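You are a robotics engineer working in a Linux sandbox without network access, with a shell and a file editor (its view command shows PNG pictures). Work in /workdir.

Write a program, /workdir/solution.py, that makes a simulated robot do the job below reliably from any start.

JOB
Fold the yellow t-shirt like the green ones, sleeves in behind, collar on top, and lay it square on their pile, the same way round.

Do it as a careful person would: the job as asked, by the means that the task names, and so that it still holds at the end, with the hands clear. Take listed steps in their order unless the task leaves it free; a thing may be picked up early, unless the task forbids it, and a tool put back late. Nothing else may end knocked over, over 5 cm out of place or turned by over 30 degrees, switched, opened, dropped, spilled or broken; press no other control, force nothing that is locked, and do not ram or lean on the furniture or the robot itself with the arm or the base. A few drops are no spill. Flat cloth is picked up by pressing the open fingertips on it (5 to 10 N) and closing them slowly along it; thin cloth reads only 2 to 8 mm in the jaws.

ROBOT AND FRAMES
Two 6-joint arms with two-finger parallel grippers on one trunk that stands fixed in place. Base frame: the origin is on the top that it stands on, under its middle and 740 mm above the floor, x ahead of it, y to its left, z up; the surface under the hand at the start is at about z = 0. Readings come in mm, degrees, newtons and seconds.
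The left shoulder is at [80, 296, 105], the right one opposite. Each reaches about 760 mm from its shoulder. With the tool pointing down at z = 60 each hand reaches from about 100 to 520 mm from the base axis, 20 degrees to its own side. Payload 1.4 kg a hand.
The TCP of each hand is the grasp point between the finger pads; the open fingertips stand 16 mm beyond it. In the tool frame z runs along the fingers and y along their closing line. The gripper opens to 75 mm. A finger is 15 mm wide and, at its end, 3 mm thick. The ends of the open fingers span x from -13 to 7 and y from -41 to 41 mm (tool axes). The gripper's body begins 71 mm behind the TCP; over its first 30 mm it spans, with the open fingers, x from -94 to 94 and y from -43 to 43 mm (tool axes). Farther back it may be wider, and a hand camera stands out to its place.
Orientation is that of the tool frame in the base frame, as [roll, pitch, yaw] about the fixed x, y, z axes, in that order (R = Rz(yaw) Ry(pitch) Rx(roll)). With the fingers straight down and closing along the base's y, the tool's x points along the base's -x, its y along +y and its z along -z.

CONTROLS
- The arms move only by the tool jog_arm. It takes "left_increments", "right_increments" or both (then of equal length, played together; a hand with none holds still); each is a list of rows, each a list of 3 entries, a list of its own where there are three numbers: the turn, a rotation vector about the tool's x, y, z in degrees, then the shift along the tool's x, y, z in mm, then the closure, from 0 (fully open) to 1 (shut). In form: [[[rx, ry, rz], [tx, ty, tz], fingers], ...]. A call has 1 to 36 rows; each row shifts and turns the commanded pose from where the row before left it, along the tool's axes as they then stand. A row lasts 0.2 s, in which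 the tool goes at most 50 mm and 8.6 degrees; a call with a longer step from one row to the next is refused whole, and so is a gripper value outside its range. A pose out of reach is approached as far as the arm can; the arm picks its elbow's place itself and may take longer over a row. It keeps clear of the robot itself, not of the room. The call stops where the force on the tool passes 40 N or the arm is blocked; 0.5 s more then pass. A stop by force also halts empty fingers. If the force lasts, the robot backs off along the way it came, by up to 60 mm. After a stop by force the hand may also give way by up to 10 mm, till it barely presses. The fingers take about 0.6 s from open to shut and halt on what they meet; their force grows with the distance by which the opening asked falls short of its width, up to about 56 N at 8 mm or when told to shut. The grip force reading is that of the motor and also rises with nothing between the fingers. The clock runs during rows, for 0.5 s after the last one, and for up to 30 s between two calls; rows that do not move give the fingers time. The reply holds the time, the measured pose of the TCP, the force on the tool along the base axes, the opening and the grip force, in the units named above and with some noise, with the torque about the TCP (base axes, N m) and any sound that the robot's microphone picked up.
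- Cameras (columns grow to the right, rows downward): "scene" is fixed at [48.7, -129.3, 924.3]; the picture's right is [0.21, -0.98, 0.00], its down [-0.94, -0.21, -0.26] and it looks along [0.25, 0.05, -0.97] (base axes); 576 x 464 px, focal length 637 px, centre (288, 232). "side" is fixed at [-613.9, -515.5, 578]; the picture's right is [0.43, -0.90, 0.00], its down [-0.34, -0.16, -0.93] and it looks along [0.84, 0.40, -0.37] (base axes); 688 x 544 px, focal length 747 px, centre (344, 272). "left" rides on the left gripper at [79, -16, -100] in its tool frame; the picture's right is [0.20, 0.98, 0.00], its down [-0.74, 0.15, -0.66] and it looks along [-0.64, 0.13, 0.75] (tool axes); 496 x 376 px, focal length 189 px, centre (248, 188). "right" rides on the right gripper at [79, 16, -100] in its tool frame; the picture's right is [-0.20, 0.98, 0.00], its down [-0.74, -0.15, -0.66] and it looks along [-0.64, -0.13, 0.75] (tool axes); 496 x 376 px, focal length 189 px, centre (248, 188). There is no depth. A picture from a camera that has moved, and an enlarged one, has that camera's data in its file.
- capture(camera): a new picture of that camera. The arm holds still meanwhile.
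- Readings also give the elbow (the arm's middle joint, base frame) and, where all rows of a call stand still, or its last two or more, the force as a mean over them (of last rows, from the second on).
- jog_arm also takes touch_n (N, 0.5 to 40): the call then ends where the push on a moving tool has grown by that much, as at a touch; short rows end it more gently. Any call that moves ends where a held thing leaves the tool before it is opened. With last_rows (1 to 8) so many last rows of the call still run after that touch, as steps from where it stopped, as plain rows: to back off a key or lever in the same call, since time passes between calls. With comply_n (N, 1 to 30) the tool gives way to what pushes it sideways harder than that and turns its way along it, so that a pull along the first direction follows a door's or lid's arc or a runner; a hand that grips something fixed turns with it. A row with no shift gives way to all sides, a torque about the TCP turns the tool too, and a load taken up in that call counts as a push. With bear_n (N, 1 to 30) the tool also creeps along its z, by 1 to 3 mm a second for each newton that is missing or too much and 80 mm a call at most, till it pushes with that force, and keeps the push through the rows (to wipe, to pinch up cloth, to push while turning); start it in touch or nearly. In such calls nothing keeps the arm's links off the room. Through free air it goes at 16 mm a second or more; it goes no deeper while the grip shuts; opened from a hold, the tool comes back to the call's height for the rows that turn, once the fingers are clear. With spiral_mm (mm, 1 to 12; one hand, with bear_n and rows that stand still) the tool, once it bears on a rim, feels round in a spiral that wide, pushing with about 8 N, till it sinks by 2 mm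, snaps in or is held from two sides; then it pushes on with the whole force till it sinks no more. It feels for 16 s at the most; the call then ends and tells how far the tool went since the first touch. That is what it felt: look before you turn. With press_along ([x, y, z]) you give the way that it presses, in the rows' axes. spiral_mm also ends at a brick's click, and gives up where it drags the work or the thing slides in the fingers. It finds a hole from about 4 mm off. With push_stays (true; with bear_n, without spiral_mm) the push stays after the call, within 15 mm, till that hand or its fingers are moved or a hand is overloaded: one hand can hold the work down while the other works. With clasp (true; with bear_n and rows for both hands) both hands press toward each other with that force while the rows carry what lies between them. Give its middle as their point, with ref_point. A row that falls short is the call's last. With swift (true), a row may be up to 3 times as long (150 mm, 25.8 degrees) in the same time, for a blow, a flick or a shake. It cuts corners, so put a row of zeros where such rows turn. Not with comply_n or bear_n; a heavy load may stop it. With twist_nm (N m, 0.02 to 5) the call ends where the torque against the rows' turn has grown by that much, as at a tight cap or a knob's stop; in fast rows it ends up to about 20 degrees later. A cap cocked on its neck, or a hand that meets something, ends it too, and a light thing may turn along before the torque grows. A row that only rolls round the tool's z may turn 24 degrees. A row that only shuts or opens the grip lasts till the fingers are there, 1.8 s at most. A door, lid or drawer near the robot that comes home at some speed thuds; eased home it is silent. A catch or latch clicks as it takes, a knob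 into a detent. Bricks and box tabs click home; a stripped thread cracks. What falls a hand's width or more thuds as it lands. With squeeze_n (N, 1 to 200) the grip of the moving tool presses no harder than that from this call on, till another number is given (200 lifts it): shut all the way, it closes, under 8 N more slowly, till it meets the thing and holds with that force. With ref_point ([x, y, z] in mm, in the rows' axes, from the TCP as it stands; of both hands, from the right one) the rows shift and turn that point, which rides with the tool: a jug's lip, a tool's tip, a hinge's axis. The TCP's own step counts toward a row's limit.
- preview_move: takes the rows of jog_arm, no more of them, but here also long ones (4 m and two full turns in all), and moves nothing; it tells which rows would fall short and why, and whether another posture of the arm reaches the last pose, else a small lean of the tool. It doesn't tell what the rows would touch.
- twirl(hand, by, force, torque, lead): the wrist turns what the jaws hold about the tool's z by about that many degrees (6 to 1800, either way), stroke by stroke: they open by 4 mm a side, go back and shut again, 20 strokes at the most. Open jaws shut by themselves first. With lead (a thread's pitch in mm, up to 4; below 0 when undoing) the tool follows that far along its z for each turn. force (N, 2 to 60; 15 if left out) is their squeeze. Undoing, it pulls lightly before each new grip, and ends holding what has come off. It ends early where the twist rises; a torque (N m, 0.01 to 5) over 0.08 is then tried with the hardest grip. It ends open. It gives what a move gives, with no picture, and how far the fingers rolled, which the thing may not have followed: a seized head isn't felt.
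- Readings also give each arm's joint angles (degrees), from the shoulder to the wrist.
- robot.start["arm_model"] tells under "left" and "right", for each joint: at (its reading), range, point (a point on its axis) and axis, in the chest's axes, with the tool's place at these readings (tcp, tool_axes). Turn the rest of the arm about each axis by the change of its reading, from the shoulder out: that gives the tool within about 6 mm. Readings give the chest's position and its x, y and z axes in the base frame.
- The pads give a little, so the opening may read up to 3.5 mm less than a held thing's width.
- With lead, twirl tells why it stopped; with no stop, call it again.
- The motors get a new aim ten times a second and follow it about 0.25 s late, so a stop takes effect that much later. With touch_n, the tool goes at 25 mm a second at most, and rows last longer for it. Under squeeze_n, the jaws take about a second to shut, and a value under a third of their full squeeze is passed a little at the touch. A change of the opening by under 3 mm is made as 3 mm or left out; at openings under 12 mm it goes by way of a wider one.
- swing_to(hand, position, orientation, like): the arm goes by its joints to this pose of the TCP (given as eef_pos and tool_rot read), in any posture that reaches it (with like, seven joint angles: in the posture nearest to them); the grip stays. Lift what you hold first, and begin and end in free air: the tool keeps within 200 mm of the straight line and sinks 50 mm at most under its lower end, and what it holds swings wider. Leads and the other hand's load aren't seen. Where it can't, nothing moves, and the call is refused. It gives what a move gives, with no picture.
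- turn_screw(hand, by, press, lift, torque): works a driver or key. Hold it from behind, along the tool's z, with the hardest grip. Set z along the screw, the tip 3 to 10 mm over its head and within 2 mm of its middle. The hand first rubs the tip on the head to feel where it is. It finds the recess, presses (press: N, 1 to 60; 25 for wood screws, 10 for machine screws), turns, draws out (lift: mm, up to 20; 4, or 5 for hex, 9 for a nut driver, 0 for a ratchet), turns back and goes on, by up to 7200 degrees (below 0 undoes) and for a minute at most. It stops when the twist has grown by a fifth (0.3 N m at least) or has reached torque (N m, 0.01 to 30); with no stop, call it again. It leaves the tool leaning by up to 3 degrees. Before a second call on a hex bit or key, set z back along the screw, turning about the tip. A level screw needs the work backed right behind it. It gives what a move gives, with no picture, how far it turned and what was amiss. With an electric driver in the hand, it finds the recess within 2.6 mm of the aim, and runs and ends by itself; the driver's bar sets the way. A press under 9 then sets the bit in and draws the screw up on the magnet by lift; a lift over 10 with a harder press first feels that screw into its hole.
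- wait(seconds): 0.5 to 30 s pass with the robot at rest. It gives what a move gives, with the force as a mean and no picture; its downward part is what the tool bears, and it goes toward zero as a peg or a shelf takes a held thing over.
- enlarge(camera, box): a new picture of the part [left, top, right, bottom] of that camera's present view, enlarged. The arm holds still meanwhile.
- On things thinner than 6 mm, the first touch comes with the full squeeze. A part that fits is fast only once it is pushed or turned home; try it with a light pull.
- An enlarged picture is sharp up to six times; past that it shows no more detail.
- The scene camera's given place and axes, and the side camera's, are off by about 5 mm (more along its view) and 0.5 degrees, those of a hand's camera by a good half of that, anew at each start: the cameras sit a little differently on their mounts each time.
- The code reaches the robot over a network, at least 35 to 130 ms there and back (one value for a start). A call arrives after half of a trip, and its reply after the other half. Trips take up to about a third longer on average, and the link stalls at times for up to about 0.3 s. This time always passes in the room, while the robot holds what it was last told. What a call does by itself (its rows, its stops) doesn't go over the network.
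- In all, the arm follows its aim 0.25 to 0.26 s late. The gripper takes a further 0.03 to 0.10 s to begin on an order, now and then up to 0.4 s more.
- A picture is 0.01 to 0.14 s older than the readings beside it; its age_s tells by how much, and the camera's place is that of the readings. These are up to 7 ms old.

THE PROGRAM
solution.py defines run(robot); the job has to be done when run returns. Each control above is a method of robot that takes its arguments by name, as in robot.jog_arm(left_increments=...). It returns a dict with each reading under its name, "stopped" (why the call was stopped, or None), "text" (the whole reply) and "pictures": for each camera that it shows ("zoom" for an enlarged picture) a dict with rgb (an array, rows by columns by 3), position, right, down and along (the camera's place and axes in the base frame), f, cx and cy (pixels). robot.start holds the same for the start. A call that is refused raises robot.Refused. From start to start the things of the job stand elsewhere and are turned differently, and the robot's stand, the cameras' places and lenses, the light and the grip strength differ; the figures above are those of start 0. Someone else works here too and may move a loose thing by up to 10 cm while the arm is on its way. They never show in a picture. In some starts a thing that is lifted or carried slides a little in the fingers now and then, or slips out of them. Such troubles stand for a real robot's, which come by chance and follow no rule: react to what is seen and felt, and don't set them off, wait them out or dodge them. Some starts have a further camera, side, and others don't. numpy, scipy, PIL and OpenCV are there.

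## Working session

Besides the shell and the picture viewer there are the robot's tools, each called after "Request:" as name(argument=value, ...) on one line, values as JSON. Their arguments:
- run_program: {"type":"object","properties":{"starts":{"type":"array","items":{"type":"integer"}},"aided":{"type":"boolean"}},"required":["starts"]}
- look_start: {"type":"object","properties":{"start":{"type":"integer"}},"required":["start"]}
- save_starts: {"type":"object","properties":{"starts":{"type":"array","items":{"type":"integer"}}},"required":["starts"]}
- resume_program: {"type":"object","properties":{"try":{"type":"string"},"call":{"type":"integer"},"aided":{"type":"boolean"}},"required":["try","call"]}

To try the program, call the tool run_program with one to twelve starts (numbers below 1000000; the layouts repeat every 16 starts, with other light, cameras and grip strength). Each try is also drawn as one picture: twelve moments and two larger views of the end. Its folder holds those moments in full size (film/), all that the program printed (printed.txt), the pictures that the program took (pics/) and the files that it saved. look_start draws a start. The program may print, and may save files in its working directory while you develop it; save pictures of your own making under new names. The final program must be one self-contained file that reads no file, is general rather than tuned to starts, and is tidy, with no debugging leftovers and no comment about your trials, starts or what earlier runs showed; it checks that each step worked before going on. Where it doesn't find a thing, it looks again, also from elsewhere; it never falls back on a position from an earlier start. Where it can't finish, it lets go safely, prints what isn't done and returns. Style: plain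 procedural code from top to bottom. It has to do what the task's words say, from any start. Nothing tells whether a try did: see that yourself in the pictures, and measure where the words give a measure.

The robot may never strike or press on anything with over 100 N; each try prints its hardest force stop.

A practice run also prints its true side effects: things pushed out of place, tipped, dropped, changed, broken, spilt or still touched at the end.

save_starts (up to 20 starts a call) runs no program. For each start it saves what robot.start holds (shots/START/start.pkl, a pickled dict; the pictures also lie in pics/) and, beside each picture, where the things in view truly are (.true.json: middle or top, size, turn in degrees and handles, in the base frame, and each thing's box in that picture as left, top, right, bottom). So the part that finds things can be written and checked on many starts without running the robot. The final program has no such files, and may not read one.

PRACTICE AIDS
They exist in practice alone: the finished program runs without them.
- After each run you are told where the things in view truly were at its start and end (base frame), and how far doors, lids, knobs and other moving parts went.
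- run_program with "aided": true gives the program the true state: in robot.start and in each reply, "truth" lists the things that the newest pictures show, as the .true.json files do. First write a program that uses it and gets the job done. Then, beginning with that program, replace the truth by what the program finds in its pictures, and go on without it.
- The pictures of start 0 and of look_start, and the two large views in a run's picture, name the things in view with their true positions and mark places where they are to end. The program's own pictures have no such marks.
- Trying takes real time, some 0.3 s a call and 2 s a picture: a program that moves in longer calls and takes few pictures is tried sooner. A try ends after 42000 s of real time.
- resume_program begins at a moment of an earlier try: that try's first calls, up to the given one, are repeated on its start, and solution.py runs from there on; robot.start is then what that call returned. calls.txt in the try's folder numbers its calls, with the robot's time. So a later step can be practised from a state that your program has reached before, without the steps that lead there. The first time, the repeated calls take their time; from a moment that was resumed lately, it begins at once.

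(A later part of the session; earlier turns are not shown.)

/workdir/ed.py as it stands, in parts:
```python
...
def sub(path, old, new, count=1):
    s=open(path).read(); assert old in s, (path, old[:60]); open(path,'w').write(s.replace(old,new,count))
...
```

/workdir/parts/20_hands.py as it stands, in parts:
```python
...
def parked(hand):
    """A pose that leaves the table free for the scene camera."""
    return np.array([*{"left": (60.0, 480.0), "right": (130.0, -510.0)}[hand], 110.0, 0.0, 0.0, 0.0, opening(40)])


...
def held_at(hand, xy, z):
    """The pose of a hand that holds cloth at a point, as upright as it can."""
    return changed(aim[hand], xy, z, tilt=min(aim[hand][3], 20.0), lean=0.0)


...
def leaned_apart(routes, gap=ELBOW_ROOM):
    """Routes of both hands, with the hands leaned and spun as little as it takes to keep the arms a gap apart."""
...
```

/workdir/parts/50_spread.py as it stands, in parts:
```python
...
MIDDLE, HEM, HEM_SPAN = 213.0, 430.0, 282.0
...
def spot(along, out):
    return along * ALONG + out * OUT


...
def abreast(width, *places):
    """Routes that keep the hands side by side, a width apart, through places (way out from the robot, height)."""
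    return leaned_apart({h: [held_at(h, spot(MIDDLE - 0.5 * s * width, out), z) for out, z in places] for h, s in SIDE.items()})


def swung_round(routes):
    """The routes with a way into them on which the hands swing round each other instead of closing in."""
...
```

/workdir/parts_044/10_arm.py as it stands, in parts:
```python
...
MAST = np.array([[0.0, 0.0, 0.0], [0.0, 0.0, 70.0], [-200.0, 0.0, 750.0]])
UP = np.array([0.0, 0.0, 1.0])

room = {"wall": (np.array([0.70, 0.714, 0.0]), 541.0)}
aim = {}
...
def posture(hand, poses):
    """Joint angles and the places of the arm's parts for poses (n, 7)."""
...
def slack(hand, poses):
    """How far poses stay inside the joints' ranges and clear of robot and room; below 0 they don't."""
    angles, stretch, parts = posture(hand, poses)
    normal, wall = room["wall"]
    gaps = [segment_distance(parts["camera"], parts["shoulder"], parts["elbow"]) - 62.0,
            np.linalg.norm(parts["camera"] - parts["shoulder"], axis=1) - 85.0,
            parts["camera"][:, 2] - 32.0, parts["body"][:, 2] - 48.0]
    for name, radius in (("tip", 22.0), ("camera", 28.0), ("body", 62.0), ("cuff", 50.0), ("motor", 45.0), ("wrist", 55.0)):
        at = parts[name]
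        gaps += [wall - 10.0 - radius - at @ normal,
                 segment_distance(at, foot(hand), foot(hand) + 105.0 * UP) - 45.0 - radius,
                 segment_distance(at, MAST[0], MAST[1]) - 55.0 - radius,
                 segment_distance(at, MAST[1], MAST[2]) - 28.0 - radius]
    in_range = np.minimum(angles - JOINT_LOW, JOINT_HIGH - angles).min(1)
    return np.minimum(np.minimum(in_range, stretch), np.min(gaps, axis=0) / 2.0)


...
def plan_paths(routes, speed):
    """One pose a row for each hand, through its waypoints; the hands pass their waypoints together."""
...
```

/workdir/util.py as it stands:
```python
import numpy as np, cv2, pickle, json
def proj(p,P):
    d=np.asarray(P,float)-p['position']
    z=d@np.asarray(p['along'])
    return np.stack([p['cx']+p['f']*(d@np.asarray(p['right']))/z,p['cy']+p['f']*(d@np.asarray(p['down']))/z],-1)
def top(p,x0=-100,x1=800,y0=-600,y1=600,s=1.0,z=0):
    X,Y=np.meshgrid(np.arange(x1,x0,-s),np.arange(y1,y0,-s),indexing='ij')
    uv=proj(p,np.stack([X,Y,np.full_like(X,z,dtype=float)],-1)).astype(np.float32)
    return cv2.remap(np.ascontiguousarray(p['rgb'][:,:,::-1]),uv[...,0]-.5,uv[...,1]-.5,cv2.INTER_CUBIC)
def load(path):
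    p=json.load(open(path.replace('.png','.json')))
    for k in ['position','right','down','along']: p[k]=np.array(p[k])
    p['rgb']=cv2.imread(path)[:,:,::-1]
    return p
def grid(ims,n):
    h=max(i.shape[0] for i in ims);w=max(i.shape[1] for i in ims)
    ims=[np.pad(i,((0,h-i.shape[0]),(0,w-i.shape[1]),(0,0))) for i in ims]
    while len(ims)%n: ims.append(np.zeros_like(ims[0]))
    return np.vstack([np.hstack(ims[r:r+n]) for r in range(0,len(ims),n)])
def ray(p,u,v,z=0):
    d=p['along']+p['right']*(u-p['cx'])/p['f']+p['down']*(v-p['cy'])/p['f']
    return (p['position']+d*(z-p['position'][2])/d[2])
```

```bash
cd /workdir && cat parts/60_fold.py parts/65_slide.py parts/80_job.py
```

```text
# ---------------------------------------------------------------- folding
# The shirt lies face down. Its sides are folded in with their sleeves, and its shoulders are then laid on its hem.

SHORT = 20.0
FLIP_SPIN = {"left": 70.0, "right": -65.0}


def crease_at(stations):
    """How far from the middle line the sides are folded: the hem stays wider than the shoulders that are to lie on it."""
    return 92.0 - 0.026 * stations


def places_on(body, stations, offsets):
    """Places at stations along the body's middle line and offsets to the left of it."""
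    return body["hem"] + np.stack(np.broadcast_arrays(stations, offsets), -1) @ frame_of(body["axis"])


def side_edge(shirt, body, side, stations):
    """How far from the body's middle line the cloth ends on one side (1 left of the axis, -1 right)."""
    return np.nan_to_num(side * edges_along(shirt["points"], body["hem"], body["axis"], stations)[:, int(side > 0)])


def hem_edge(shirt, body, offset):
    """The station at which the cloth begins, at an offset to the left of the body's middle line."""
    starts = edges_along(shirt["points"], body["hem"], -left_of(body["axis"]), np.array([-6.0, 0.0, 6.0]) - offset)[:, 0]
    return np.median(np.nan_to_num(starts))


def near_hem(shirt, body, side, more=0.0):
    """The place on one side's edge that lies a finger's width from the hem, or more: its station and its offset."""
    offset = side_edge(shirt, body, side, [28.0])[0]
    station = np.clip(hem_edge(shirt, body, side * (offset - 20.0)) + 18.0, 5.0, 60.0) + more
    return station, side_edge(shirt, body, side, [station])[0]


def on_sleeve(shirt, body, side):
    """The place on one sleeve's edge by which it takes the shoulder along: its station and its offset."""
    stations = np.arange(275.0, 345.0, 5.0)
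    offsets = side_edge(shirt, body, side, stations)
    near_mast = np.maximum(140.0 - np.linalg.norm(places_on(body, stations, side * (offsets - 10.0)), axis=1), 0.0)
    best = np.argmax(offsets + 0.6 * stations - 5.0 * near_mast)
    return stations[best], offsets[best]


def followed(body, side, before, after):
    """The body's frame, turned about the collar as far as a fold on one side has dragged the edge on the other."""
    stations, out = np.arange(20.0, 230.0, 10.0), -side * left_of(body["axis"])
    edge = places_on(body, stations, -side * side_edge(before, body, -side, stations))
    shifts = reach_past(after, edge, out) / (1.0 - stations / 460.0)
    hem = body["hem"] + (np.nanmedian(shifts) if np.isfinite(shifts).sum() > 3 else 0.0) * out
    return {**body, "hem": hem, "axis": unit(places_on(body, 460.0, 0.0) - hem)}


def draw_to_crease(robot, before, body, side, places):
    """Draws a held flap on until its fold lies on the crease; each hand minds the part of it that is nearest."""
    stations, out = np.arange(20.0, 380.0, 10.0), side * left_of(body["axis"])
    for first in (True, False, False):
        shirt = shirt_in(scene_picture(robot), least=0.05)
        past = np.full(len(stations), np.nan)
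        if shirt:
            past = reach_past(shirt, places_on(followed(body, side, before, shirt), stations, side * crease_at(stations)), out)
        more = {}
        for hand, (station, _) in places.items():
            mine = np.isfinite(past) & (np.abs(stations - station - 20.0) < 85.0)
            more[hand] = np.clip(1.8 * np.median(past[mine]), -8.0, 36.0) if mine.sum() > 2 else SHORT * first
        log("  past", last["time"], np.nan_to_num(past[::2], nan=99).round().astype(int).tolist(), np.round(list(more.values())))  # DEV
        if not first and max(more.values()) < 8.0:
            break
        if not carry(robot, {h: [changed(aim[h], aim[h][:2] - more[h] * out, aim[h][2] - 8.0 * first)] for h in places}, 80.0, rest=1):
            return False
    return True


def to_fold_in(shirt, body, side):
    """The places on one side's edge by which it has to be folded in: hand -> (station, offset)."""
    stations = np.arange(15.0, body["length"] - 30.0, 5.0)
    offsets = side_edge(shirt, body, side, stations)
    excess = offsets - crease_at(stations)
    log("STRIP", last["time"], side, offsets[::4].round().astype(int).tolist(), excess.max().round())  # DEV
    if np.percentile(excess, 30.0) > 40.0:
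        droop = droop_of("left", places_on(body, 20.0, side * (offsets[0] - 20.0)))
        return {"left": near_hem(shirt, body, side, 1.7 * droop), "right": on_sleeve(shirt, body, side)}
    k = np.argmax(excess)
    return {"left" if stations[k] < 200.0 else "right": (stations[k], offsets[k])} if excess[k] > 20.0 else {}


def fold_in(robot, shirt, body, side, places):
    """Folds one side's edge in over the back. places: hand -> (station, offset) on that edge.

    A sleeve that is held low is also drawn toward the hem, which brings its shoulder in.
    An edge that is pinched askew is turned as its mirror image will lie."""
    out = side * left_of(body["axis"])
    wishes = {h: (places_on(body, station, side * (offset - 20.0)), heading(out), 30.0) for h, (station, offset) in places.items()}
    held = take_hold(robot, grips_for(wishes), {hand: -out for hand in places}, dict.fromkeys(places, 20.0))
    if held is None:
        return
    routes = {}
    for hand, (station, offset) in places.items():
        hold, depth = held[hand]
        beyond, sleeve = offset - crease_at(station), station > 260.0
        step = -max(2.0 * (beyond - depth) - SHORT * (1.8 if sleeve else 1.0), beyond + 4.0) * out
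        if sleeve:
            routes[hand] = arc(hand, hold, step - 0.3 * max(340.0 - station, 0.0) * body["axis"], 22.0, 0.42, 30.0)
        else:
            askew = wrap(heading(closing_line(hand, hold, out)) - heading(out))
            routes[hand] = arc(hand, hold, step, 18.0, 0.42, 30.0, np.clip(-2.0 * askew, hold[5] - 95.0, hold[5] + 95.0))
    if carry(robot, routes, 140.0) and draw_to_crease(robot, shirt, body, side, places):
        let_go(robot, {hand: -18.0 * out for hand in places}, gap=20.0)


def fold_sides(robot, shirt, body):
    """Folds both sides with their sleeves in behind. Returns the strip as it is seen and its frame, or None if it is not straight."""
    for folds_left in range(5, -1, -1):
        side, places = max(((side, to_fold_in(shirt, body, side)) for side in (-1.0, 1.0)), key=lambda wish: len(wish[1]))
        if not places or not folds_left:
            break
        fold_in(robot, shirt, body, side, places)
        before, shirt = shirt, look(robot)
        body = followed(body, side, before, shirt)
    stations = np.arange(200.0, 370.0, 10.0)
    width = np.median(side_edge(shirt, body, -1.0, stations) + side_edge(shirt, body, 1.0, stations))
    return (shirt, body) if not places and width > FOLDED[1] - 38.0 else None


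def corner_ways(axis, degrees):
    """For each hand the way out of its corner of the collar's end, so far round from the axis toward that hand."""
    aside = -np.sign(left_of(axis) @ ALONG) * left_of(axis)
    return {hand: toward(degrees) @ [axis, side * aside] for hand, side in SIDE.items()}


def take_corners(robot, corners, ways, depths, lean=0.0, least=0.0, aside=0.0):
    """Pinches two corners (hand -> corner), each along its way out; the left hand makes room for the right.

    With the hands leaned outward, their outer fingers scoop up the lowest layer too."""
    held = {}
    for hand in SIDE:
        grips = grips_for({hand: (corners[hand] - depths[hand] * ways[hand], heading(ways[hand]), 0.0)}, 2.0)
        grips = grips and {hand: within_reach(hand, tipped(hand, grips[hand], ways[hand], lean))[0]}
        hold = take_hold(robot, grips, {hand: -ways[hand]}, {hand: depths[hand]}, depths[hand] + 16.0, least, aside)
        if hold is None:
            return None
        held[hand] = hold[hand][0]
        if hand == "left" and not carry(robot, {hand: [changed(held[hand], z=20.0, tilt=50.0, lean=-8.0)]}, 200.0):
            return None
    return held


def fold_over(robot, strip, body):
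    """Lifts the strip by its shoulders, which draws the hem within easy reach, and lays them on the hem's corners.

    Returns for each hand the place on its side's edge that lies a finger's width from the hem; None if it has failed."""
    axis, across = body["axis"], left_of(body["axis"])
    corners = {hand: end_of(strip, way) for hand, way in corner_ways(axis, 65.0).items()}
    held = take_corners(robot, {h: corners[h] + 10.0 * (axis + s * across) for h, s in SIDE.items()}, corner_ways(axis, 45.0), dict.fromkeys(SIDE, 28.0), 6.0, 2.4)
    if held is None:
        return None

    def routes_by(*steps):
        return leaned_apart({h: [carried(h, hold, hold[:2] + step - 3.0 * SIDE[h] * across, z, turn=share * FLIP_SPIN[h]) for step, z, share in steps]
                             for h, hold in held.items()})

    if not carry(robot, routes_by((0.0, 40.0, 0.0), (10.0 * axis, 120.0, 0.25), (10.0 * axis, 200.0, 0.45)), 170.0):
        return None
    show("  lifted")  # DEV
    shirt = shirt_in(scene_picture(robot), least=0.05) or strip
    lower = {"hem": places_on(body, np.mean([hem_edge(shirt, body, offset) for offset in (-45.0, 0.0, 45.0)]), 0.0), "axis": axis}
    stations = np.arange(15.0, 70.0, 10.0)
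    middle = 0.5 * np.median(side_edge(shirt, lower, 1.0, stations) - side_edge(shirt, lower, -1.0, stations))
    step = places_on(lower, -3.0, middle + 6.0) - np.mean(list(corners.values()), axis=0)
    hems = {h: places_on(lower, *np.multiply(near_hem(shirt, lower, -s), [1.0, -s])) for h, s in SIDE.items()}
    log("HALF", last["time"], round(lower["hem"] @ OUT), round(middle), (frame_of(axis) @ step).round(), [((c - body["hem"]) @ frame_of(axis).T).round() for c in corners.values()], [((v[:2] - body["hem"]) @ frame_of(axis).T).round() for v in held.values()], [near_hem(shirt, lower, s) for s in (-1., 1.)])  # DEV
    laying = ((170.0, 200.0, 0.55), (85.0, 135.0, 0.8), (25.0, 70.0, 1.0), (0.0, 36.0, 1.0))
    if not set_down(robot, routes_by(*[(step + back * axis, z, share) for back, z, share in laying]), 170.0):
        return None
    show("  half")  # DEV
    let_go(robot, {hand: 26.0 * way for hand, way in corner_ways(-axis, 35.0).items()}, gap=20.0)
    return hems


def is_neat(box):
    """Whether a shirt that lies folded on the table is of about the right size and square."""
    return (np.abs(box["size"] - FOLDED + [8.0, 4.0]) < [24.0, 26.0]).all() and box["fill"] > 0.88 and box["out"] < 20.0


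def fold_up(robot, shirt, body):
    """Folds the flat shirt. Returns how it is seen then, with its box and its hem's corners; None if it is not neat."""
    strip = fold_sides(robot, shirt, body)
    if strip is None:
        return None
    shirt, body = strip
    for _ in range(2):
        hems = fold_over(robot, shirt, body)
        shirt = look(robot)
        box = box_of(shirt, -body["axis"])
        boxed(box)  # DEV
        if box["size"][0] < body["length"] - 30.0:
            break
    return {**shirt, **box, "hems": hems} if hems and is_neat(box) else None


# ---------------------------------------------------------------- bringing the pile within reach
# A pile that stands too far off for the left hand is slid nearer with two fingertips, and put back afterwards.
# It runs straight when it is pushed square to an edge, or by a corner along its diagonal.

FAR, NEAR = 792.0, 752.0


def left_reach(middle, axis):
    """How far the left hand has to reach to lay a shirt on a pile that stands so."""
    return max(reach("left", middle + np.array(place) @ frame_of(axis)) for place in ((-105.0, 62.0), (75.0, 62.0)))


def push_for(middle, axis, step, lead):
    """How to slide a pile by a step, with the fingertips leading by about so many degrees: a cost and the first touch."""
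    way, frame = unit(step), frame_of(axis)
    beside, line = np.outer([27.0, -27.0], left_of(way)), frame @ way + 1e-6
    a, b = middle + beside + np.outer(((-0.5 * np.sign(line) * FOLDED - beside @ frame.T) / line).max(1), way)
    leads, rolls, flips = np.array([(k, roll, flip) for k in np.arange(-35.0, 26.0, 5.0) for roll in np.arange(-18.0, 19.0, 3.0) for flip in (0.0, 180.0)]).T
    turns = Rot.from_euler("ZXY", np.stack([np.full(len(leads), heading(a - b) - 90.0), rolls, -leads], 1), degrees=True)
    axes = (turns * Rot.from_rotvec(np.outer(flips, UP), degrees=True)).as_matrix() @ DOWN
    poses = [pose_of("right", np.array([*(0.5 * (a + b) + shift), 20.0]), axes, max(opening(np.linalg.norm(a - b)), 0.0))
             for shift in (-10.0 * way, -55.0 * way, step)]
    cost = np.abs(lead - leads) + 0.15 * np.minimum(leads + 15.0, 0.0) ** 2 + 0.25 * rolls ** 2 + 0.02 * np.abs(poses[0][:, 5])
    cost -= 20.0 * np.minimum(np.min([slack("right", some) for some in poses], axis=0), 0.0)
    return cost.min(), poses[0][np.argmin(cost)]


def steps_home(pile, home):
    """The two pushes, square to its edges, that bring the pile to its home, in their better order; and their cost."""
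    steps = [way * ((home - pile["middle"]) @ way) for way in frame_of(pile["axis"])]
    steps = [step for step in steps if np.linalg.norm(step) > 14.0]
    orders = [(sum(push_for(pile["middle"] + sum(order[:k]), pile["axis"], step, 15.0)[0] for k, step in enumerate(order)), order)
              for order in (steps, steps[::-1])]
    return min(orders, key=lambda order: order[0])


def step_nearer(pile):
    """The step that brings the pile within the left hand's reach: along its diagonal, or else across, which shears it more."""
    middle, axis, found = pile["middle"], pile["axis"], []
    for degrees, cost in ((36.0, 0.0), (90.0, 150.0)):
        way = toward(heading(axis) + degrees)
        step = way * next((k for k in np.arange(20.0, 250.0, 10.0) if left_reach(middle + k * way, axis) < NEAR), 250.0)
        cost += push_for(middle, axis, step, 5.0)[0] + 3.0 * steps_home({**pile, "middle": middle + step}, middle)[0]
        found.append((cost + 0.5 * np.linalg.norm(step), step))
    return min(found, key=lambda f: f[0])[1]


def slide_pile(robot, middle, axis, step, lead):
    """Slides the pile by a step and returns where that has put its middle.

    The fingertips feel for the table and then keep just above it, at the lowest shirt."""
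    touch = push_for(middle, axis, step, lead)[1]
    axes, way = axes_of("right", touch)[0], unit(step)
    front = max(22.0 * axes[:2, 2] @ way / axes[2, 2], 0.0)
    run_up, length = front + 32.0, np.linalg.norm(step) - front

    def at(along, z, lag=0.0):
        xy = touch[:2] + along * way
        return pose_of("right", np.array([*xy, z + droop_of("right", xy)]) + lag, axes, touch[6])

    if not move(robot, {"right": route_to("right", at(-run_up, 40.0), 130.0)}, speed=300.0):
        return middle
    lag = np.append(0.5 * (aim["right"] - measured("right"))[:2], 0.0)
    move(robot, {"right": [at(-run_up, -10.0, lag)]}, speed=50.0)
    show("  felt", ["right"])  # DEV
    height, lag[2] = min(measured("right")[2] - at(-run_up, 0.0)[2], 10.0) + 3.0, 2.0
    stations = np.linspace(15.0 - run_up, length, int((length + run_up) / 20.0) + 1)
    for along in [-run_up, *stations]:
        if not move(robot, {"right": [at(along, height, lag)]}, speed=120.0):
            break
        log("   ", round(along), (measured("right") - at(along, height))[:6].round().astype(int).tolist(), lag.round(), np.round(last["right_force"]))  # DEV
        off = (at(along, height) - measured("right"))[:3]
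        lag = np.clip(lag + 0.6 * off + min(off[2] + 2.0, 0.0) * UP, -22.0, 22.0)
    along = (measured("right") - touch)[:2] @ way
    log("  slid", round(along + front), "of", round(length + front), "front", round(front), "lead", round(-np.degrees(np.arctan(axes[:2, 2] @ way / axes[2, 2]))), measured("right")[:3].round())  # DEV
    move(robot, {"right": [at(along - 25.0, 30.0), at(along - 25.0, 130.0)]})
    return middle + max(along + front, 0.0) * way


# ---------------------------------------------------------------- the job

def get_ready(robot):
    """Takes in how the arms and the cameras stand, and clears the view of the table."""
    last.update(robot.start)
    for hand in SIDE:
        aim[hand] = measured(hand)
    pictures = robot.start["pictures"]
    room["scene error"] = scene_error(pictures["scene"])
    room["side"] = pictures.get("side")  # DEV
    axes, picture = axes_of("right", aim["right"])[0], pictures["right"]
    room["right lens"] = {**picture, "position": (np.asarray(picture["position"], float) - aim["right"][:3]) @ axes,
                          **{k: np.asarray(picture[k], float) @ axes for k in ("right", "down", "along")}}
    let_go(robot)


def do_job(robot):
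    """Spreads, folds and stacks the shirt; begins again from the table while the result is not neat."""
    fault = "the t-shirt is not folded"
    while last["time"] < PATIENCE:
        pack = fold_up(robot, *spread_out(robot))
        if pack is None:
            log("BAD FOLD", last["time"])  # DEV
            continue
        shirt, fault = stack_up(robot, pack)
        log("FAULT", last["time"], fault)  # DEV
        if AGAIN and not room.get("again"): room["again"] = fault = "again"  # DEV
        if fault is None:
            return
        if last["time"] > PATIENCE - 250.0:
            break
        if shirt:
            take_off(robot, shirt, room["pile"])
        if not holds("right"):
            let_go(robot)
    raise Unfinished(fault)


def run(robot):
    get_ready(robot)
    try:
        do_job(robot)
        print("The t-shirt lies folded on the pile.")
    except Unfinished as why:
        log("UNFINISHED", why)  # DEV
        print("Not done:", why)
        let_go(robot)
        if "home" in room:
            put_back(robot, None)
    if from_home() > 48.0:
        print("Not done: the pile is not back in its place")
    let_go(robot)
```

```bash
cd /workdir && cat parts/70_stack.py; cat ed.py; cat b.sh; cat tp.py
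```

```text
# ---------------------------------------------------------------- onto the pile
# The folded shirt is hung by the corners of its collar's end and laid on the pile, crease first.

CORNER = 80.0
STRETCH = {"left": np.array([-4.0, 9.0]), "right": np.array([5.0, -21.0])}
SIDE_SEEN = 7.0


def view_of(xy, aside=(0.0, 0.0), radius=165.0):
    """The pose from which the right hand's camera sees all round a place, as nearly from above it, or so far aside, as it can."""
    steps = np.arange(-200.0, 201.0, 40.0)
    over = xy + aside
    ranges = (over[0] + steps, over[1] + steps, np.arange(230.0, 451.0, 55.0), np.arange(15.0, 76.0, 15.0), np.arange(-45.0, 46.0, 15.0),
              np.arange(-105.0, 106.0, 35.0), (opening(14.0),))
    poses = np.stack(np.meshgrid(*ranges, indexing="ij"), -1).reshape(-1, 7)
    axes, lens = axes_of("right", poses), room["right lens"]
    rim = np.array([[*(xy + radius * toward(a)), PILE_TOP] for a in np.arange(0.0, 360.0, 30.0)])
    pixels, depth = project(lens, (rim - poses[:, None, :3]) @ axes)
    column, row = np.abs(pixels[..., 0] - lens["cx"]), pixels[..., 1] - lens["cy"]
    seen = (depth > 50.0) & (column < lens["cx"] - 20.0) & (row > 15.0 - lens["cy"]) & (row < np.minimum(1.3 * column - 55.0, 70.0))
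    sight = poses[:, :3] + axes @ lens["position"] - [*over, PILE_TOP]
    cost = 25.0 * (~seen).sum(1) + np.degrees(np.arccos(sight[:, 2] / np.linalg.norm(sight, axis=1)))
    poses = poses[np.argsort(cost + 0.02 * np.abs(poses[:, 5]) + 0.05 * np.abs(poses[:, 4]))[:10000]]
    return poses[np.argmax(slack("right", poses) >= 4.0)]


def look_from(robot, pose):
    """A picture of the right hand's camera from a pose."""
    move(robot, {"right": route_to("right", pose, 150.0)}, speed=300.0, rest=2)
    reply = robot.capture(camera="right")
    told(reply)  # DEV
    return reply["pictures"]["right"]


def set_right(robot, middle, axis):
    """The pile's middle as the right hand finds it from close above the right corner of its crease, or None."""
    to_middle, found = PILE_CORNER @ frame_of(axis), None
    axes = Rot.from_euler("z", heading(axis) - 90.0, degrees=True).as_matrix() @ DOWN
    for _ in range(3):
        pose = pose_of("right", np.array([*(middle - 0.5 * to_middle), PILE_TOP + 50.0]), axes, opening(14.0))
        corner = pile_corner(look_from(robot, tipped("right", pose, -to_middle, 25.0)), measured("right")[:3], axis)
        log("  corner", corner is not None and (frame_of(axis) @ (corner + to_middle - middle)).round())  # DEV
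        if corner is None or np.linalg.norm(corner + to_middle - middle) > 100.0:
            break
        found, guess, middle = corner + to_middle, middle, corner + to_middle
        if np.linalg.norm(found - guess) < 30.0:
            break
    return found


def find_pile(robot, *guesses):
    """The pile, with the pose from which it was seen from above."""
    for guess in guesses + (spot(590.0, 60.0), spot(600.0, -130.0), spot(600.0, 250.0), spot(400.0, 100.0)):
        for _ in range(3):
            pose = view_of(guess)
            picture, tips = look_from(robot, pose), measured("right")[:3]
            pile = pile_in(picture, tips)
            if pile is None:
                break
            if pile["sure"] and np.linalg.norm(pile["middle"] - guess) < 70.0:
                closer = pile_in(picture, tips, set_right(robot, pile["middle"], pile["axis"]))
                return {**(closer if closer["sure"] else pile), "view": pose}
            guess = pile["middle"]
    raise Unfinished("the pile of green t-shirts can't be seen")


def holds_at(hand, seam, point, axis, slant):
    """Poses that hold a corner of the collar's end while the shirt trails from it at a slant; and their costs.

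    seam is the line, in the tool's axes, along which the cloth leaves the fingers; it may bend about this line."""
    poses = np.array([[*point, tilt, lean, 0.0, 1.0] for tilt in np.arange(-20.0, 111.0, 4.0) for lean in np.arange(-12.0, 61.0, 4.0)])
    down, inward = -np.array([*toward(slant)[1] * axis, toward(slant)[0]]), np.array([*-SIDE[hand] * left_of(axis), 0.0])
    ahead, along = frame_of(toward(CORNER)) @ [down, inward]
    seen = along @ axes_of(hand, poses)
    poses[:, 5] = np.clip(wrap(np.degrees(np.arctan2(seen[:, 1], seen[:, 0])) - heading(seam)), -135.0, 25.0)
    poses = np.vstack([changed(np.zeros(7), spin=roll) + poses for roll in (0.0, 15.0, 30.0)])
    axes = axes_of(hand, poses)
    off = axes @ seam - along
    cost = (off ** 2).sum(1) - axes[:, :, 2] @ (0.5 * ahead - {"left": 0.3, "right": 1.6}[hand] * UP)
    cost -= 3.0 * np.minimum(slack(hand, poses) - 1.0, 0.0)
    best = np.argsort(cost)[np.arange(30) ** 2]
    return poses[best], cost[best]


def best_pair(left, right):
    """Of poses with costs for the left hand and for the right, the best two that keep the arms apart."""
    i, j = np.indices((len(left[0]), len(right[0]))).reshape(2, -1)
    best = np.argmin(left[1][i] + right[1][j] - 0.1 * np.minimum(arms_apart(left[0][i], right[0][j]) - 32.0, 0.0))
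    return {"left": left[0][i[best]], "right": right[0][j[best]]}


def laying_routes(held, box, pile):
    """Routes that hang the folded shirt from its collar's end, and lay it on the pile, crease first.

    The crease is set down a little beyond its place and drawn there, so that the shirt lies taut."""
    axis, middle = pile["axis"], pile["middle"] + 4.0 * left_of(pile["axis"])
    places = {h: frame_of(box["axis"]) @ (hold[:2] - box["middle"]) + STRETCH[h] for h, hold in held.items()}
    length = 0.5 * (box["size"][0] + places["left"][0] + places["right"][0])
    farthest = max(reach("left", middle + (places["left"] - [back, 0.0]) @ frame_of(axis)) for back in (0.0, length))
    beyond = np.array([-12.0, 7.0]) @ frame_of(axis)
    middle = middle - np.clip(farthest - 780.0, 0.0, 14.0) * toward(facing("left", middle))
    turn, low, high = wrap(heading(axis) - heading(box["axis"])), PILE_TOP + 30.0, PILE_TOP + length + 25.0
    ways = corner_ways(box["axis"], CORNER)
    seams = {h: -SIDE[h] * left_of(ways[h]) @ axes_of(h, hold)[0, :2] for h, hold in held.items()}

    def step(at, way, back, z, slant):
        spots = {h: at + (places[h] - [back, 0.0]) @ frame_of(way) for h in SIDE}
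        return best_pair(*(holds_at(h, seams[h], [*xy, max(z, low + 0.45 * droop_of(h, xy))], way, slant) for h, xy in spots.items()))

    pairs = [{"left": aim["left"], "right": changed(held["right"], z=24.0)}, step(box["middle"], box["axis"], 35.0, 100.0, 45.0),
             step(box["middle"], box["axis"], 120.0, 175.0, 0.0)]
    pairs += [step((1.0 - s) * box["middle"] + s * (middle + beyond), toward(heading(box["axis"]) + s * turn), back, high, 0.0)
              for s, back in ((0.0, 150.0), (0.5, 150.0), (1.0, length + 6.0))]
    pairs += [step(middle + share * beyond, axis, share * length, low + rise * (high - low), slant)
              for share, rise, slant in ((1.01, 0.82, 0.0), (0.57, 0.52, 25.0), (0.19, 0.16, 60.0), (0.0, 0.0, 80.0))]
    return {h: [pair[h] for pair in pairs] for h in SIDE}


def take_pack(robot, pack, farther):
    """Pinches the folded shirt at the two corners where its shoulders lie on its hem, with all their layers."""
    axis, ways = pack["axis"], corner_ways(pack["axis"], CORNER)
    frame, corners, depths = {"hem": pack["middle"], "axis": axis}, {}, {}
    for hand, side in SIDE.items():
        hem = frame_of(axis) @ (pack["hems"][hand] - pack["middle"])
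        station = np.clip(hem[0] - 3.0, 0.5 * pack["size"][0] - 68.0, 0.5 * pack["size"][0] - 35.0) - farther
        edge = side_edge(pack, frame, side, [station])[0]
        corners[hand], depths[hand] = places_on(frame, station, side * edge), np.clip(edge - side * hem[1] + 32.0, 36.0, 52.0)
        log("  holds", hand, hem.round(), round(station), round(edge))  # DEV
    return take_corners(robot, corners, ways, depths, 14.0, 3.3, -10.0 * axis)


def lift_pack(robot, pack, pile):
    """Raises the folded shirt by its collar's end. Returns the rest of its way to the pile, or None.

    If its hem stays behind on the table, the shoulders are laid back on it and it is taken anew."""
    for farther in (0.0, 10.0, 20.0):
        held = take_pack(robot, pack, farther)
        routes = held and laying_routes(held, pack, pile)
        if held and carry(robot, {h: route[:3] for h, route in routes.items()}, 200.0):
            seen = shirt_in(scene_picture(robot), least=0.05)
            behind = seen and ((seen["points"] - 0.5 * (held["left"] + held["right"])[:2]) @ pack["axis"]).max()
            show("  raised"); log("  left behind", behind)  # DEV
            if seen is None or behind < -12.0:
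                return {h: route[3:] for h, route in routes.items()}
            lows = {h: changed(hold, z=32.0, tilt=routes[h][1][3]) for h, hold in held.items()}
            set_down(robot, {h: [routes[h][1], changed(low, z=50.0), low] for h, low in lows.items()}, 150.0)
            let_go(robot, {h: 22.0 * way for h, way in corner_ways(pack["axis"], CORNER).items()})
        shirt = look(robot)
        pack = {**pack, **shirt, **box_of(shirt, pack["axis"])}
        boxed(pack)  # DEV
        if not is_neat(pack):
            break
    return None


def lay_on_pile(robot, pack, pile):
    """Carries the folded shirt to the pile and lays it down there. False if the hands lose it or get no hold."""
    routes = lift_pack(robot, pack, pile)
    if routes is None or not carry(robot, {h: route[:3] for h, route in routes.items()}, 200.0, rest=1):
        return False
    show("  hung"); peek(robot)  # DEV
    if not set_down(robot, {h: route[3:] for h, route in routes.items()}, 150.0):
        return False
    show("  laid"); peek(robot)  # DEV
    away = {"left": -40.0 * toward(facing("left", aim["left"])), "right": 14.0 * corner_ways(pile["axis"], CORNER)["right"]}
    let_go(robot, away, gap=28.0, stay=True)
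    let_go(robot, hands=["left"])
    return True


def offset_on(shirt, pile):
    """How far the shirt is shifted along and across the pile, and how far it is turned on it."""
    return frame_of(pile["axis"]) @ (shirt["middle"] - pile["middle"]), wrap(heading(shirt["axis"]) - heading(pile["axis"]))


def shirt_on(robot, pile):
    """The yellow shirt with its box, and how far the green shows beyond that, as seen from above the pile; or None."""
    picture = drooped(look_from(robot, pile["view"]), measured("right")[:3], pile["droop"])
    shirt = shirt_in(picture, PILE_TOP + 16.0)
    if shirt is None:
        return None
    box, (colours, shown) = box_of(shirt, pile["axis"]), sample(picture, GRID, PILE_TOP)
    green = GRID[ndimage.binary_opening(np.logical_and(*green_mask(colours, shown & on_table(GRID))))]
    beyond = (np.abs((green - box["middle"]) @ frame_of(box["axis"]).T) - 0.5 * box["size"]).max(1)
    return {**shirt, **box, "green": np.sort(np.append(np.zeros(80), beyond[beyond < 140.0]))[-80]}


def sticks_out(robot, pile):
    """Whether anything of the shirt hangs out on the pile's right side, which the view from above hides."""
    shirt = shirt_in(look_from(robot, view_of(pile["middle"], np.array([40.0, -190.0]) @ frame_of(pile["axis"]))), PILE_TOP + 16.0)
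    if shirt: boxed(box_of(shirt, pile["axis"])); log("SIDEVIEW", round(box_of(shirt, pile["axis"])["out"]))  # DEV
    return shirt is not None and box_of(shirt, pile["axis"])["out"] > 20.0


def fault_of(shirt, pile, tolerance=24.0):
    """What is wrong with the way the shirt lies on the pile, or None. Its edges may be off the pile's by tolerance."""
    if shirt is None or np.linalg.norm(shirt["middle"] - pile["middle"]) > 100.0:
        return "the t-shirt is not on the pile"
    (shift, turn), excess = offset_on(shirt, pile), np.abs(shirt["size"] - FOLDED - [0.0, SIDE_SEEN])
    boxed(shirt); log("FINAL", shift.round(), round(turn), shirt["size"].round(), "green", round(shirt["green"]))  # DEV
    to_collar = frame_of(shirt["axis"]) @ (shirt["middle"] - shirt["print"].mean(0)) if face_up(shirt) else np.zeros(2)
    if to_collar[0] < 10.0 or abs(turn) > 20.0:
        return "the t-shirt is not the same way round as the others"
    if (excess > 21.0).any() or shirt["fill"] < 0.86 or shirt["out"] > 16.0 or abs(to_collar[1]) > 24.0:
        return "the t-shirt is not folded neatly to the size of the others"
    if (np.abs(shift) + 0.5 * excess > tolerance).any() or abs(turn) > 0.35 * tolerance:
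        return "the t-shirt does not lie square on the pile"
    return "the green t-shirts show beside the yellow one" if shirt["green"] > 30.0 else None


def take_off(robot, shirt, pile):
    """Lifts the shirt off the pile, as far as it lies on it, and draws it out on the table."""
    local = (shirt["points"] - pile["middle"]) @ frame_of(pile["axis"]).T
    inside = ndimage.binary_erosion(shirt["mask"], iterations=10)[shirt["mask"]]
    above = inside & (np.abs(local) < 0.5 * FOLDED - 35.0).all(1)
    if above.any():
        xy = shirt["points"][above][np.argmax(local[above] @ [1.0, -1.0])]
        grips = grips_for({"right": (xy, facing("right", xy) + 90.0, 45.0)}, PILE_TOP + 10.0)
        if take_hold(robot, grips, {"right": -pile["axis"]}) and carry(robot, {"right": [held_at("right", xy, 400.0)]}, 200.0):
            draw_out(robot)


def bring_near(robot):
    """Finds the pile and, if the left hand can't reach over it, slides it nearer. Returns it as it stands then."""
    pile = room["pile"] = find_pile(robot, *([room["pile"]["middle"]] if "pile" in room else []))
    room.setdefault("home", pile)
    for _ in range(3):
        if left_reach(pile["middle"], pile["axis"]) > FAR:
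            log("STEP", step_nearer(pile).round())  # DEV
            room["pile"] = {**pile, "middle": slide_pile(robot, pile["middle"], pile["axis"], step_nearer(pile), 5.0)}
            pile = room["pile"] = find_pile(robot, room["pile"]["middle"])
    let_go(robot)
    return pile


def from_home():
    return np.linalg.norm(room["pile"]["middle"] - room["home"]["middle"]) if "home" in room else 0.0


def put_back(robot, shirt):
    """Slides the pile back to where it stood. A shirt that lies neatly on it shows where it gets to, and is returned as seen there."""
    home = room["home"]
    for tolerance in (24.0, 36.0, 42.0):
        if from_home() < tolerance:
            break
        pile, middle, before = room["pile"], room["pile"]["middle"], shirt
        for step in steps_home(pile, home["middle"])[1]:
            log("STEP", step.round())  # DEV
            middle = slide_pile(robot, middle, pile["axis"], step, 20.0)
        room["pile"] = {**home, "middle": middle, "axis": pile["axis"]}
        shirt = before and shirt_on(robot, room["pile"])
        if shirt:
            room["pile"]["middle"] = pile["middle"] + shirt["middle"] - before["middle"]
            room["pile"]["axis"] = toward(heading(pile["axis"]) + heading(shirt["axis"]) - heading(before["axis"]))
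        log("BACK", last["time"], (room["pile"]["middle"] - home["middle"]).round())  # DEV
    return shirt


def stack_up(robot, pack):
    """Puts the folded shirt on the pile, and the pile back in its place if it lies well.

    Returns the shirt as it is seen then, and what is wrong with it."""
    pile = bring_near(robot)
    if not lay_on_pile(robot, pack, pile):
        let_go(robot)
    shirt = shirt_on(robot, pile)
    fault = fault_of(shirt, pile)
    if fault is None and sticks_out(robot, pile):
        fault = "a part of the t-shirt sticks out"
    if fault is None:
        shirt = put_back(robot, shirt)
        fault = fault_of(shirt, room["pile"], 32.0)
    return shirt, fault
import re
def sub(path, old, new, count=1):
    s=open(path).read(); assert old in s, (path, old[:60]); open(path,'w').write(s.replace(old,new,count))
def subdef(path, name, new):
    s=open(path).read(); m=re.search(r'^def '+name+r'\(.*?(?=^def |^[A-Z_]+ = |^# ---|\Z)', s, re.S|re.M); assert m, name
    tail='\n\n' if m.end()<len(s) else ''
    open(path,'w').write(s[:m.start()]+(new.strip('\n')+'\n'+tail if new else '')+s[m.end():])
A,H,S,P,SP,F,ST,J=['parts/'+n+'.py' for n in '10_arm 20_hands 30_sight 40_pile 50_spread 60_fold 70_stack 80_job'.split()]
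cat parts/*.py > solution.py
from L import *
from pv import XY
import sys,time
box={'middle':spot(213,240),'axis':OUT,'size':np.array([216.,186])}
ways=corner_ways(OUT,CORNER); held={}
for h,s in SIDE.items():
    c=spot(213-s*93,300); g=grips_for({h:(c-42*ways[h],heading(ways[h]),0.0)},4.0)[h]; g=within_reach(h,tipped(h,g,ways[h],18.))[0]; held[h]=changed(g,closure=1.0); aim[h]=held[h]
aim['left']=changed(aim['left'],z=22.,tilt=50.)
print({h:v.round().tolist() for h,v in held.items()}, arms_apart(aim['left'],aim['right']), slack('right',held['right']))
for a in sys.argv[1:]:
    k=int(a.rstrip('n')); x,y,hd=XY[k]; p={'middle':np.array([x,y],float),'axis':toward(hd)}
    if a.endswith('n'): p['middle']=p['middle']+step_nearer(p)
    r=laying_routes(held,box,p); q=plan_paths(r,200.)
    print(a,p['middle'].round(),round(left_reach(p['middle'],p['axis'])),[slack(h,np.array(r[h][1:])).round().astype(int).tolist() for h in SIDE],'path',[slack(h,q[h]).min().round(1) for h in SIDE],'arms',arms_apart(q['left'],q['right']).min().round(),len(q['left']),[round(reach('left',v)) for v in r['left'][5:]])
    if arms_apart(q['left'],q['right']).min()<25 or len(q['left'])>45:
        for h in SIDE: print('    ',np.array(r[h])[:,3:6].round().astype(int).tolist())
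```

```bash
cd /workdir && cp -r parts parts_047 && python - <<'E'
from ed import *
sub(A,'''UP = np.array([0.0, 0.0, 1.0])
''','''SHELF = np.array([335.0, 620.0])
UP = np.array([0.0, 0.0, 1.0])
''')
sub(A,'''    in_range = np.minimum(angles''','''    for name in ("elbow", "wrist", "motor", "cuff"):
        under = SHELF - np.stack([parts[name] @ normal, parts[name][:, 2]], 1)
        gaps.append(np.linalg.norm(np.maximum(under, 0.0), axis=1) + np.minimum(under.max(1), 0.0) - 55.0)
    in_range = np.minimum(angles''')
E
cat L.py; python - <<'E'
from L import *
np.set_printoptions(suppress=True,linewidth=200)
def rep(tag,routes):
    q=plan_paths(routes,260.)
    for h in q:
        a,s,p=posture(h,q[h]); n=room['wall'][0]
        top=max((p[k][:,2]*( p[k]@n>290)).max() for k in ('elbow','wrist','motor','cuff'))
        print(tag,h,len(q[h]),'slack',slack(h,q[h]).min().round(1),'top',top.round(),'tilt',q[h][:,3].round().astype(int)[::2].tolist())
    for h in q: aim[h]=q[h][-1]
aim['right']=np.array([230,-170,90,0,0,0,1.]); aim['left']=parked('left')
ways = [(aim["right"][:2], 120.0), (spot(235.0, 174.0), 420.0), (spot(172.0, 253.0), 510.0),(spot(95.0, 360.0), 490.0), (spot(371.0, -21.0), 25.0)]
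rep('draw',{"right": [held_at("right", xy, z) for xy, z in ways]})
aim['left']=np.array([*spot(100,330),0,0,0,0,1.])
rep('ends',swung_round(abreast(400, (275.0, 300.0), (400.0, 380.0), (420.0, 360.0))))
aim['left']=np.array([*spot(70,400),0,0,0,0,1.]);aim['right']=np.array([*spot(350,400),0,0,0,0,1.])
rep('hem',swung_round(abreast(HEM_SPAN, (250.0, 400.0), (75.0, 480.0))))
rep('hem2',abreast(HEM_SPAN, (HEM - 420.0, 450.0), (HEM - 36.0, 48.0), (HEM - 16.0, 12.0)))
aim['left']=np.array([*spot(70,400),0,0,0,0,1.]);aim['right']=np.array([*spot(20,100),0,0,0,0,1.])
length=300
ways = ((70.0, 200.0), (45.0, 440.0), (60.0, 380.0), (MIDDLE + 130.0, 30.0))
routes = {"left": [held_at("left", spot(along, HEM - 25.0), z) for along, z in ways],
              "right": [held_at("right", spot(along + 15.0, HEM - 25.0 - length), z + 25.0 * (z > 100.0)) for along, z in ways]}
rep('turn',leaned_apart(routes))
E
```

```text
import glob,re,pickle,json,numpy as np,cv2
from util import load,grid,top
exec(''.join(open(f).read() for f in sorted(glob.glob('/workdir/parts/[0-7]*.py'))))
def log(*a): print(*a)
def start(i): return pickle.load(open(f'/workdir/shots/{i}/start.pkl','rb'))
def zooms(run): return sorted(glob.glob(f'/workdir/runs/{run}/pics/*zoom.png'))
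draw right 25 slack 0.4 top 0.0 tilt [1, 22, 41, 58, 78, 87, 83, 61, 40, 24, 6, 0, 0]
ends left 11 slack 0.2 top 562.0 tilt [0, 0, 17, 38, 48, 48]
ends right 11 slack 0.9 top 0.0 tilt [0, 2, 17, 38, 59, 75]
hem left 14 slack 0.5 top 491.0 tilt [0, 0, 6, 23, 45, 59, 66]
hem right 14 slack -121.4 top 393.0 tilt [16, 30, 32, 38, 51, 62, 67]
hem2 left 13 slack 7.6 top 373.0 tilt [66, 58, 50, 42, 33, 25, 20]
hem2 right 13 slack 3.8 top 293.0 tilt [68, 63, 56, 49, 43, 36, 38]
turn left 20 slack 2.0 top 563.0 tilt [3, 10, 20, 47, 74, 54, 47, 40, 34, 27]
turn right 20 slack 1.9 top 0.0 tilt [4, 14, 25, 45, 66, 53, 41, 29, 17, 6]
```

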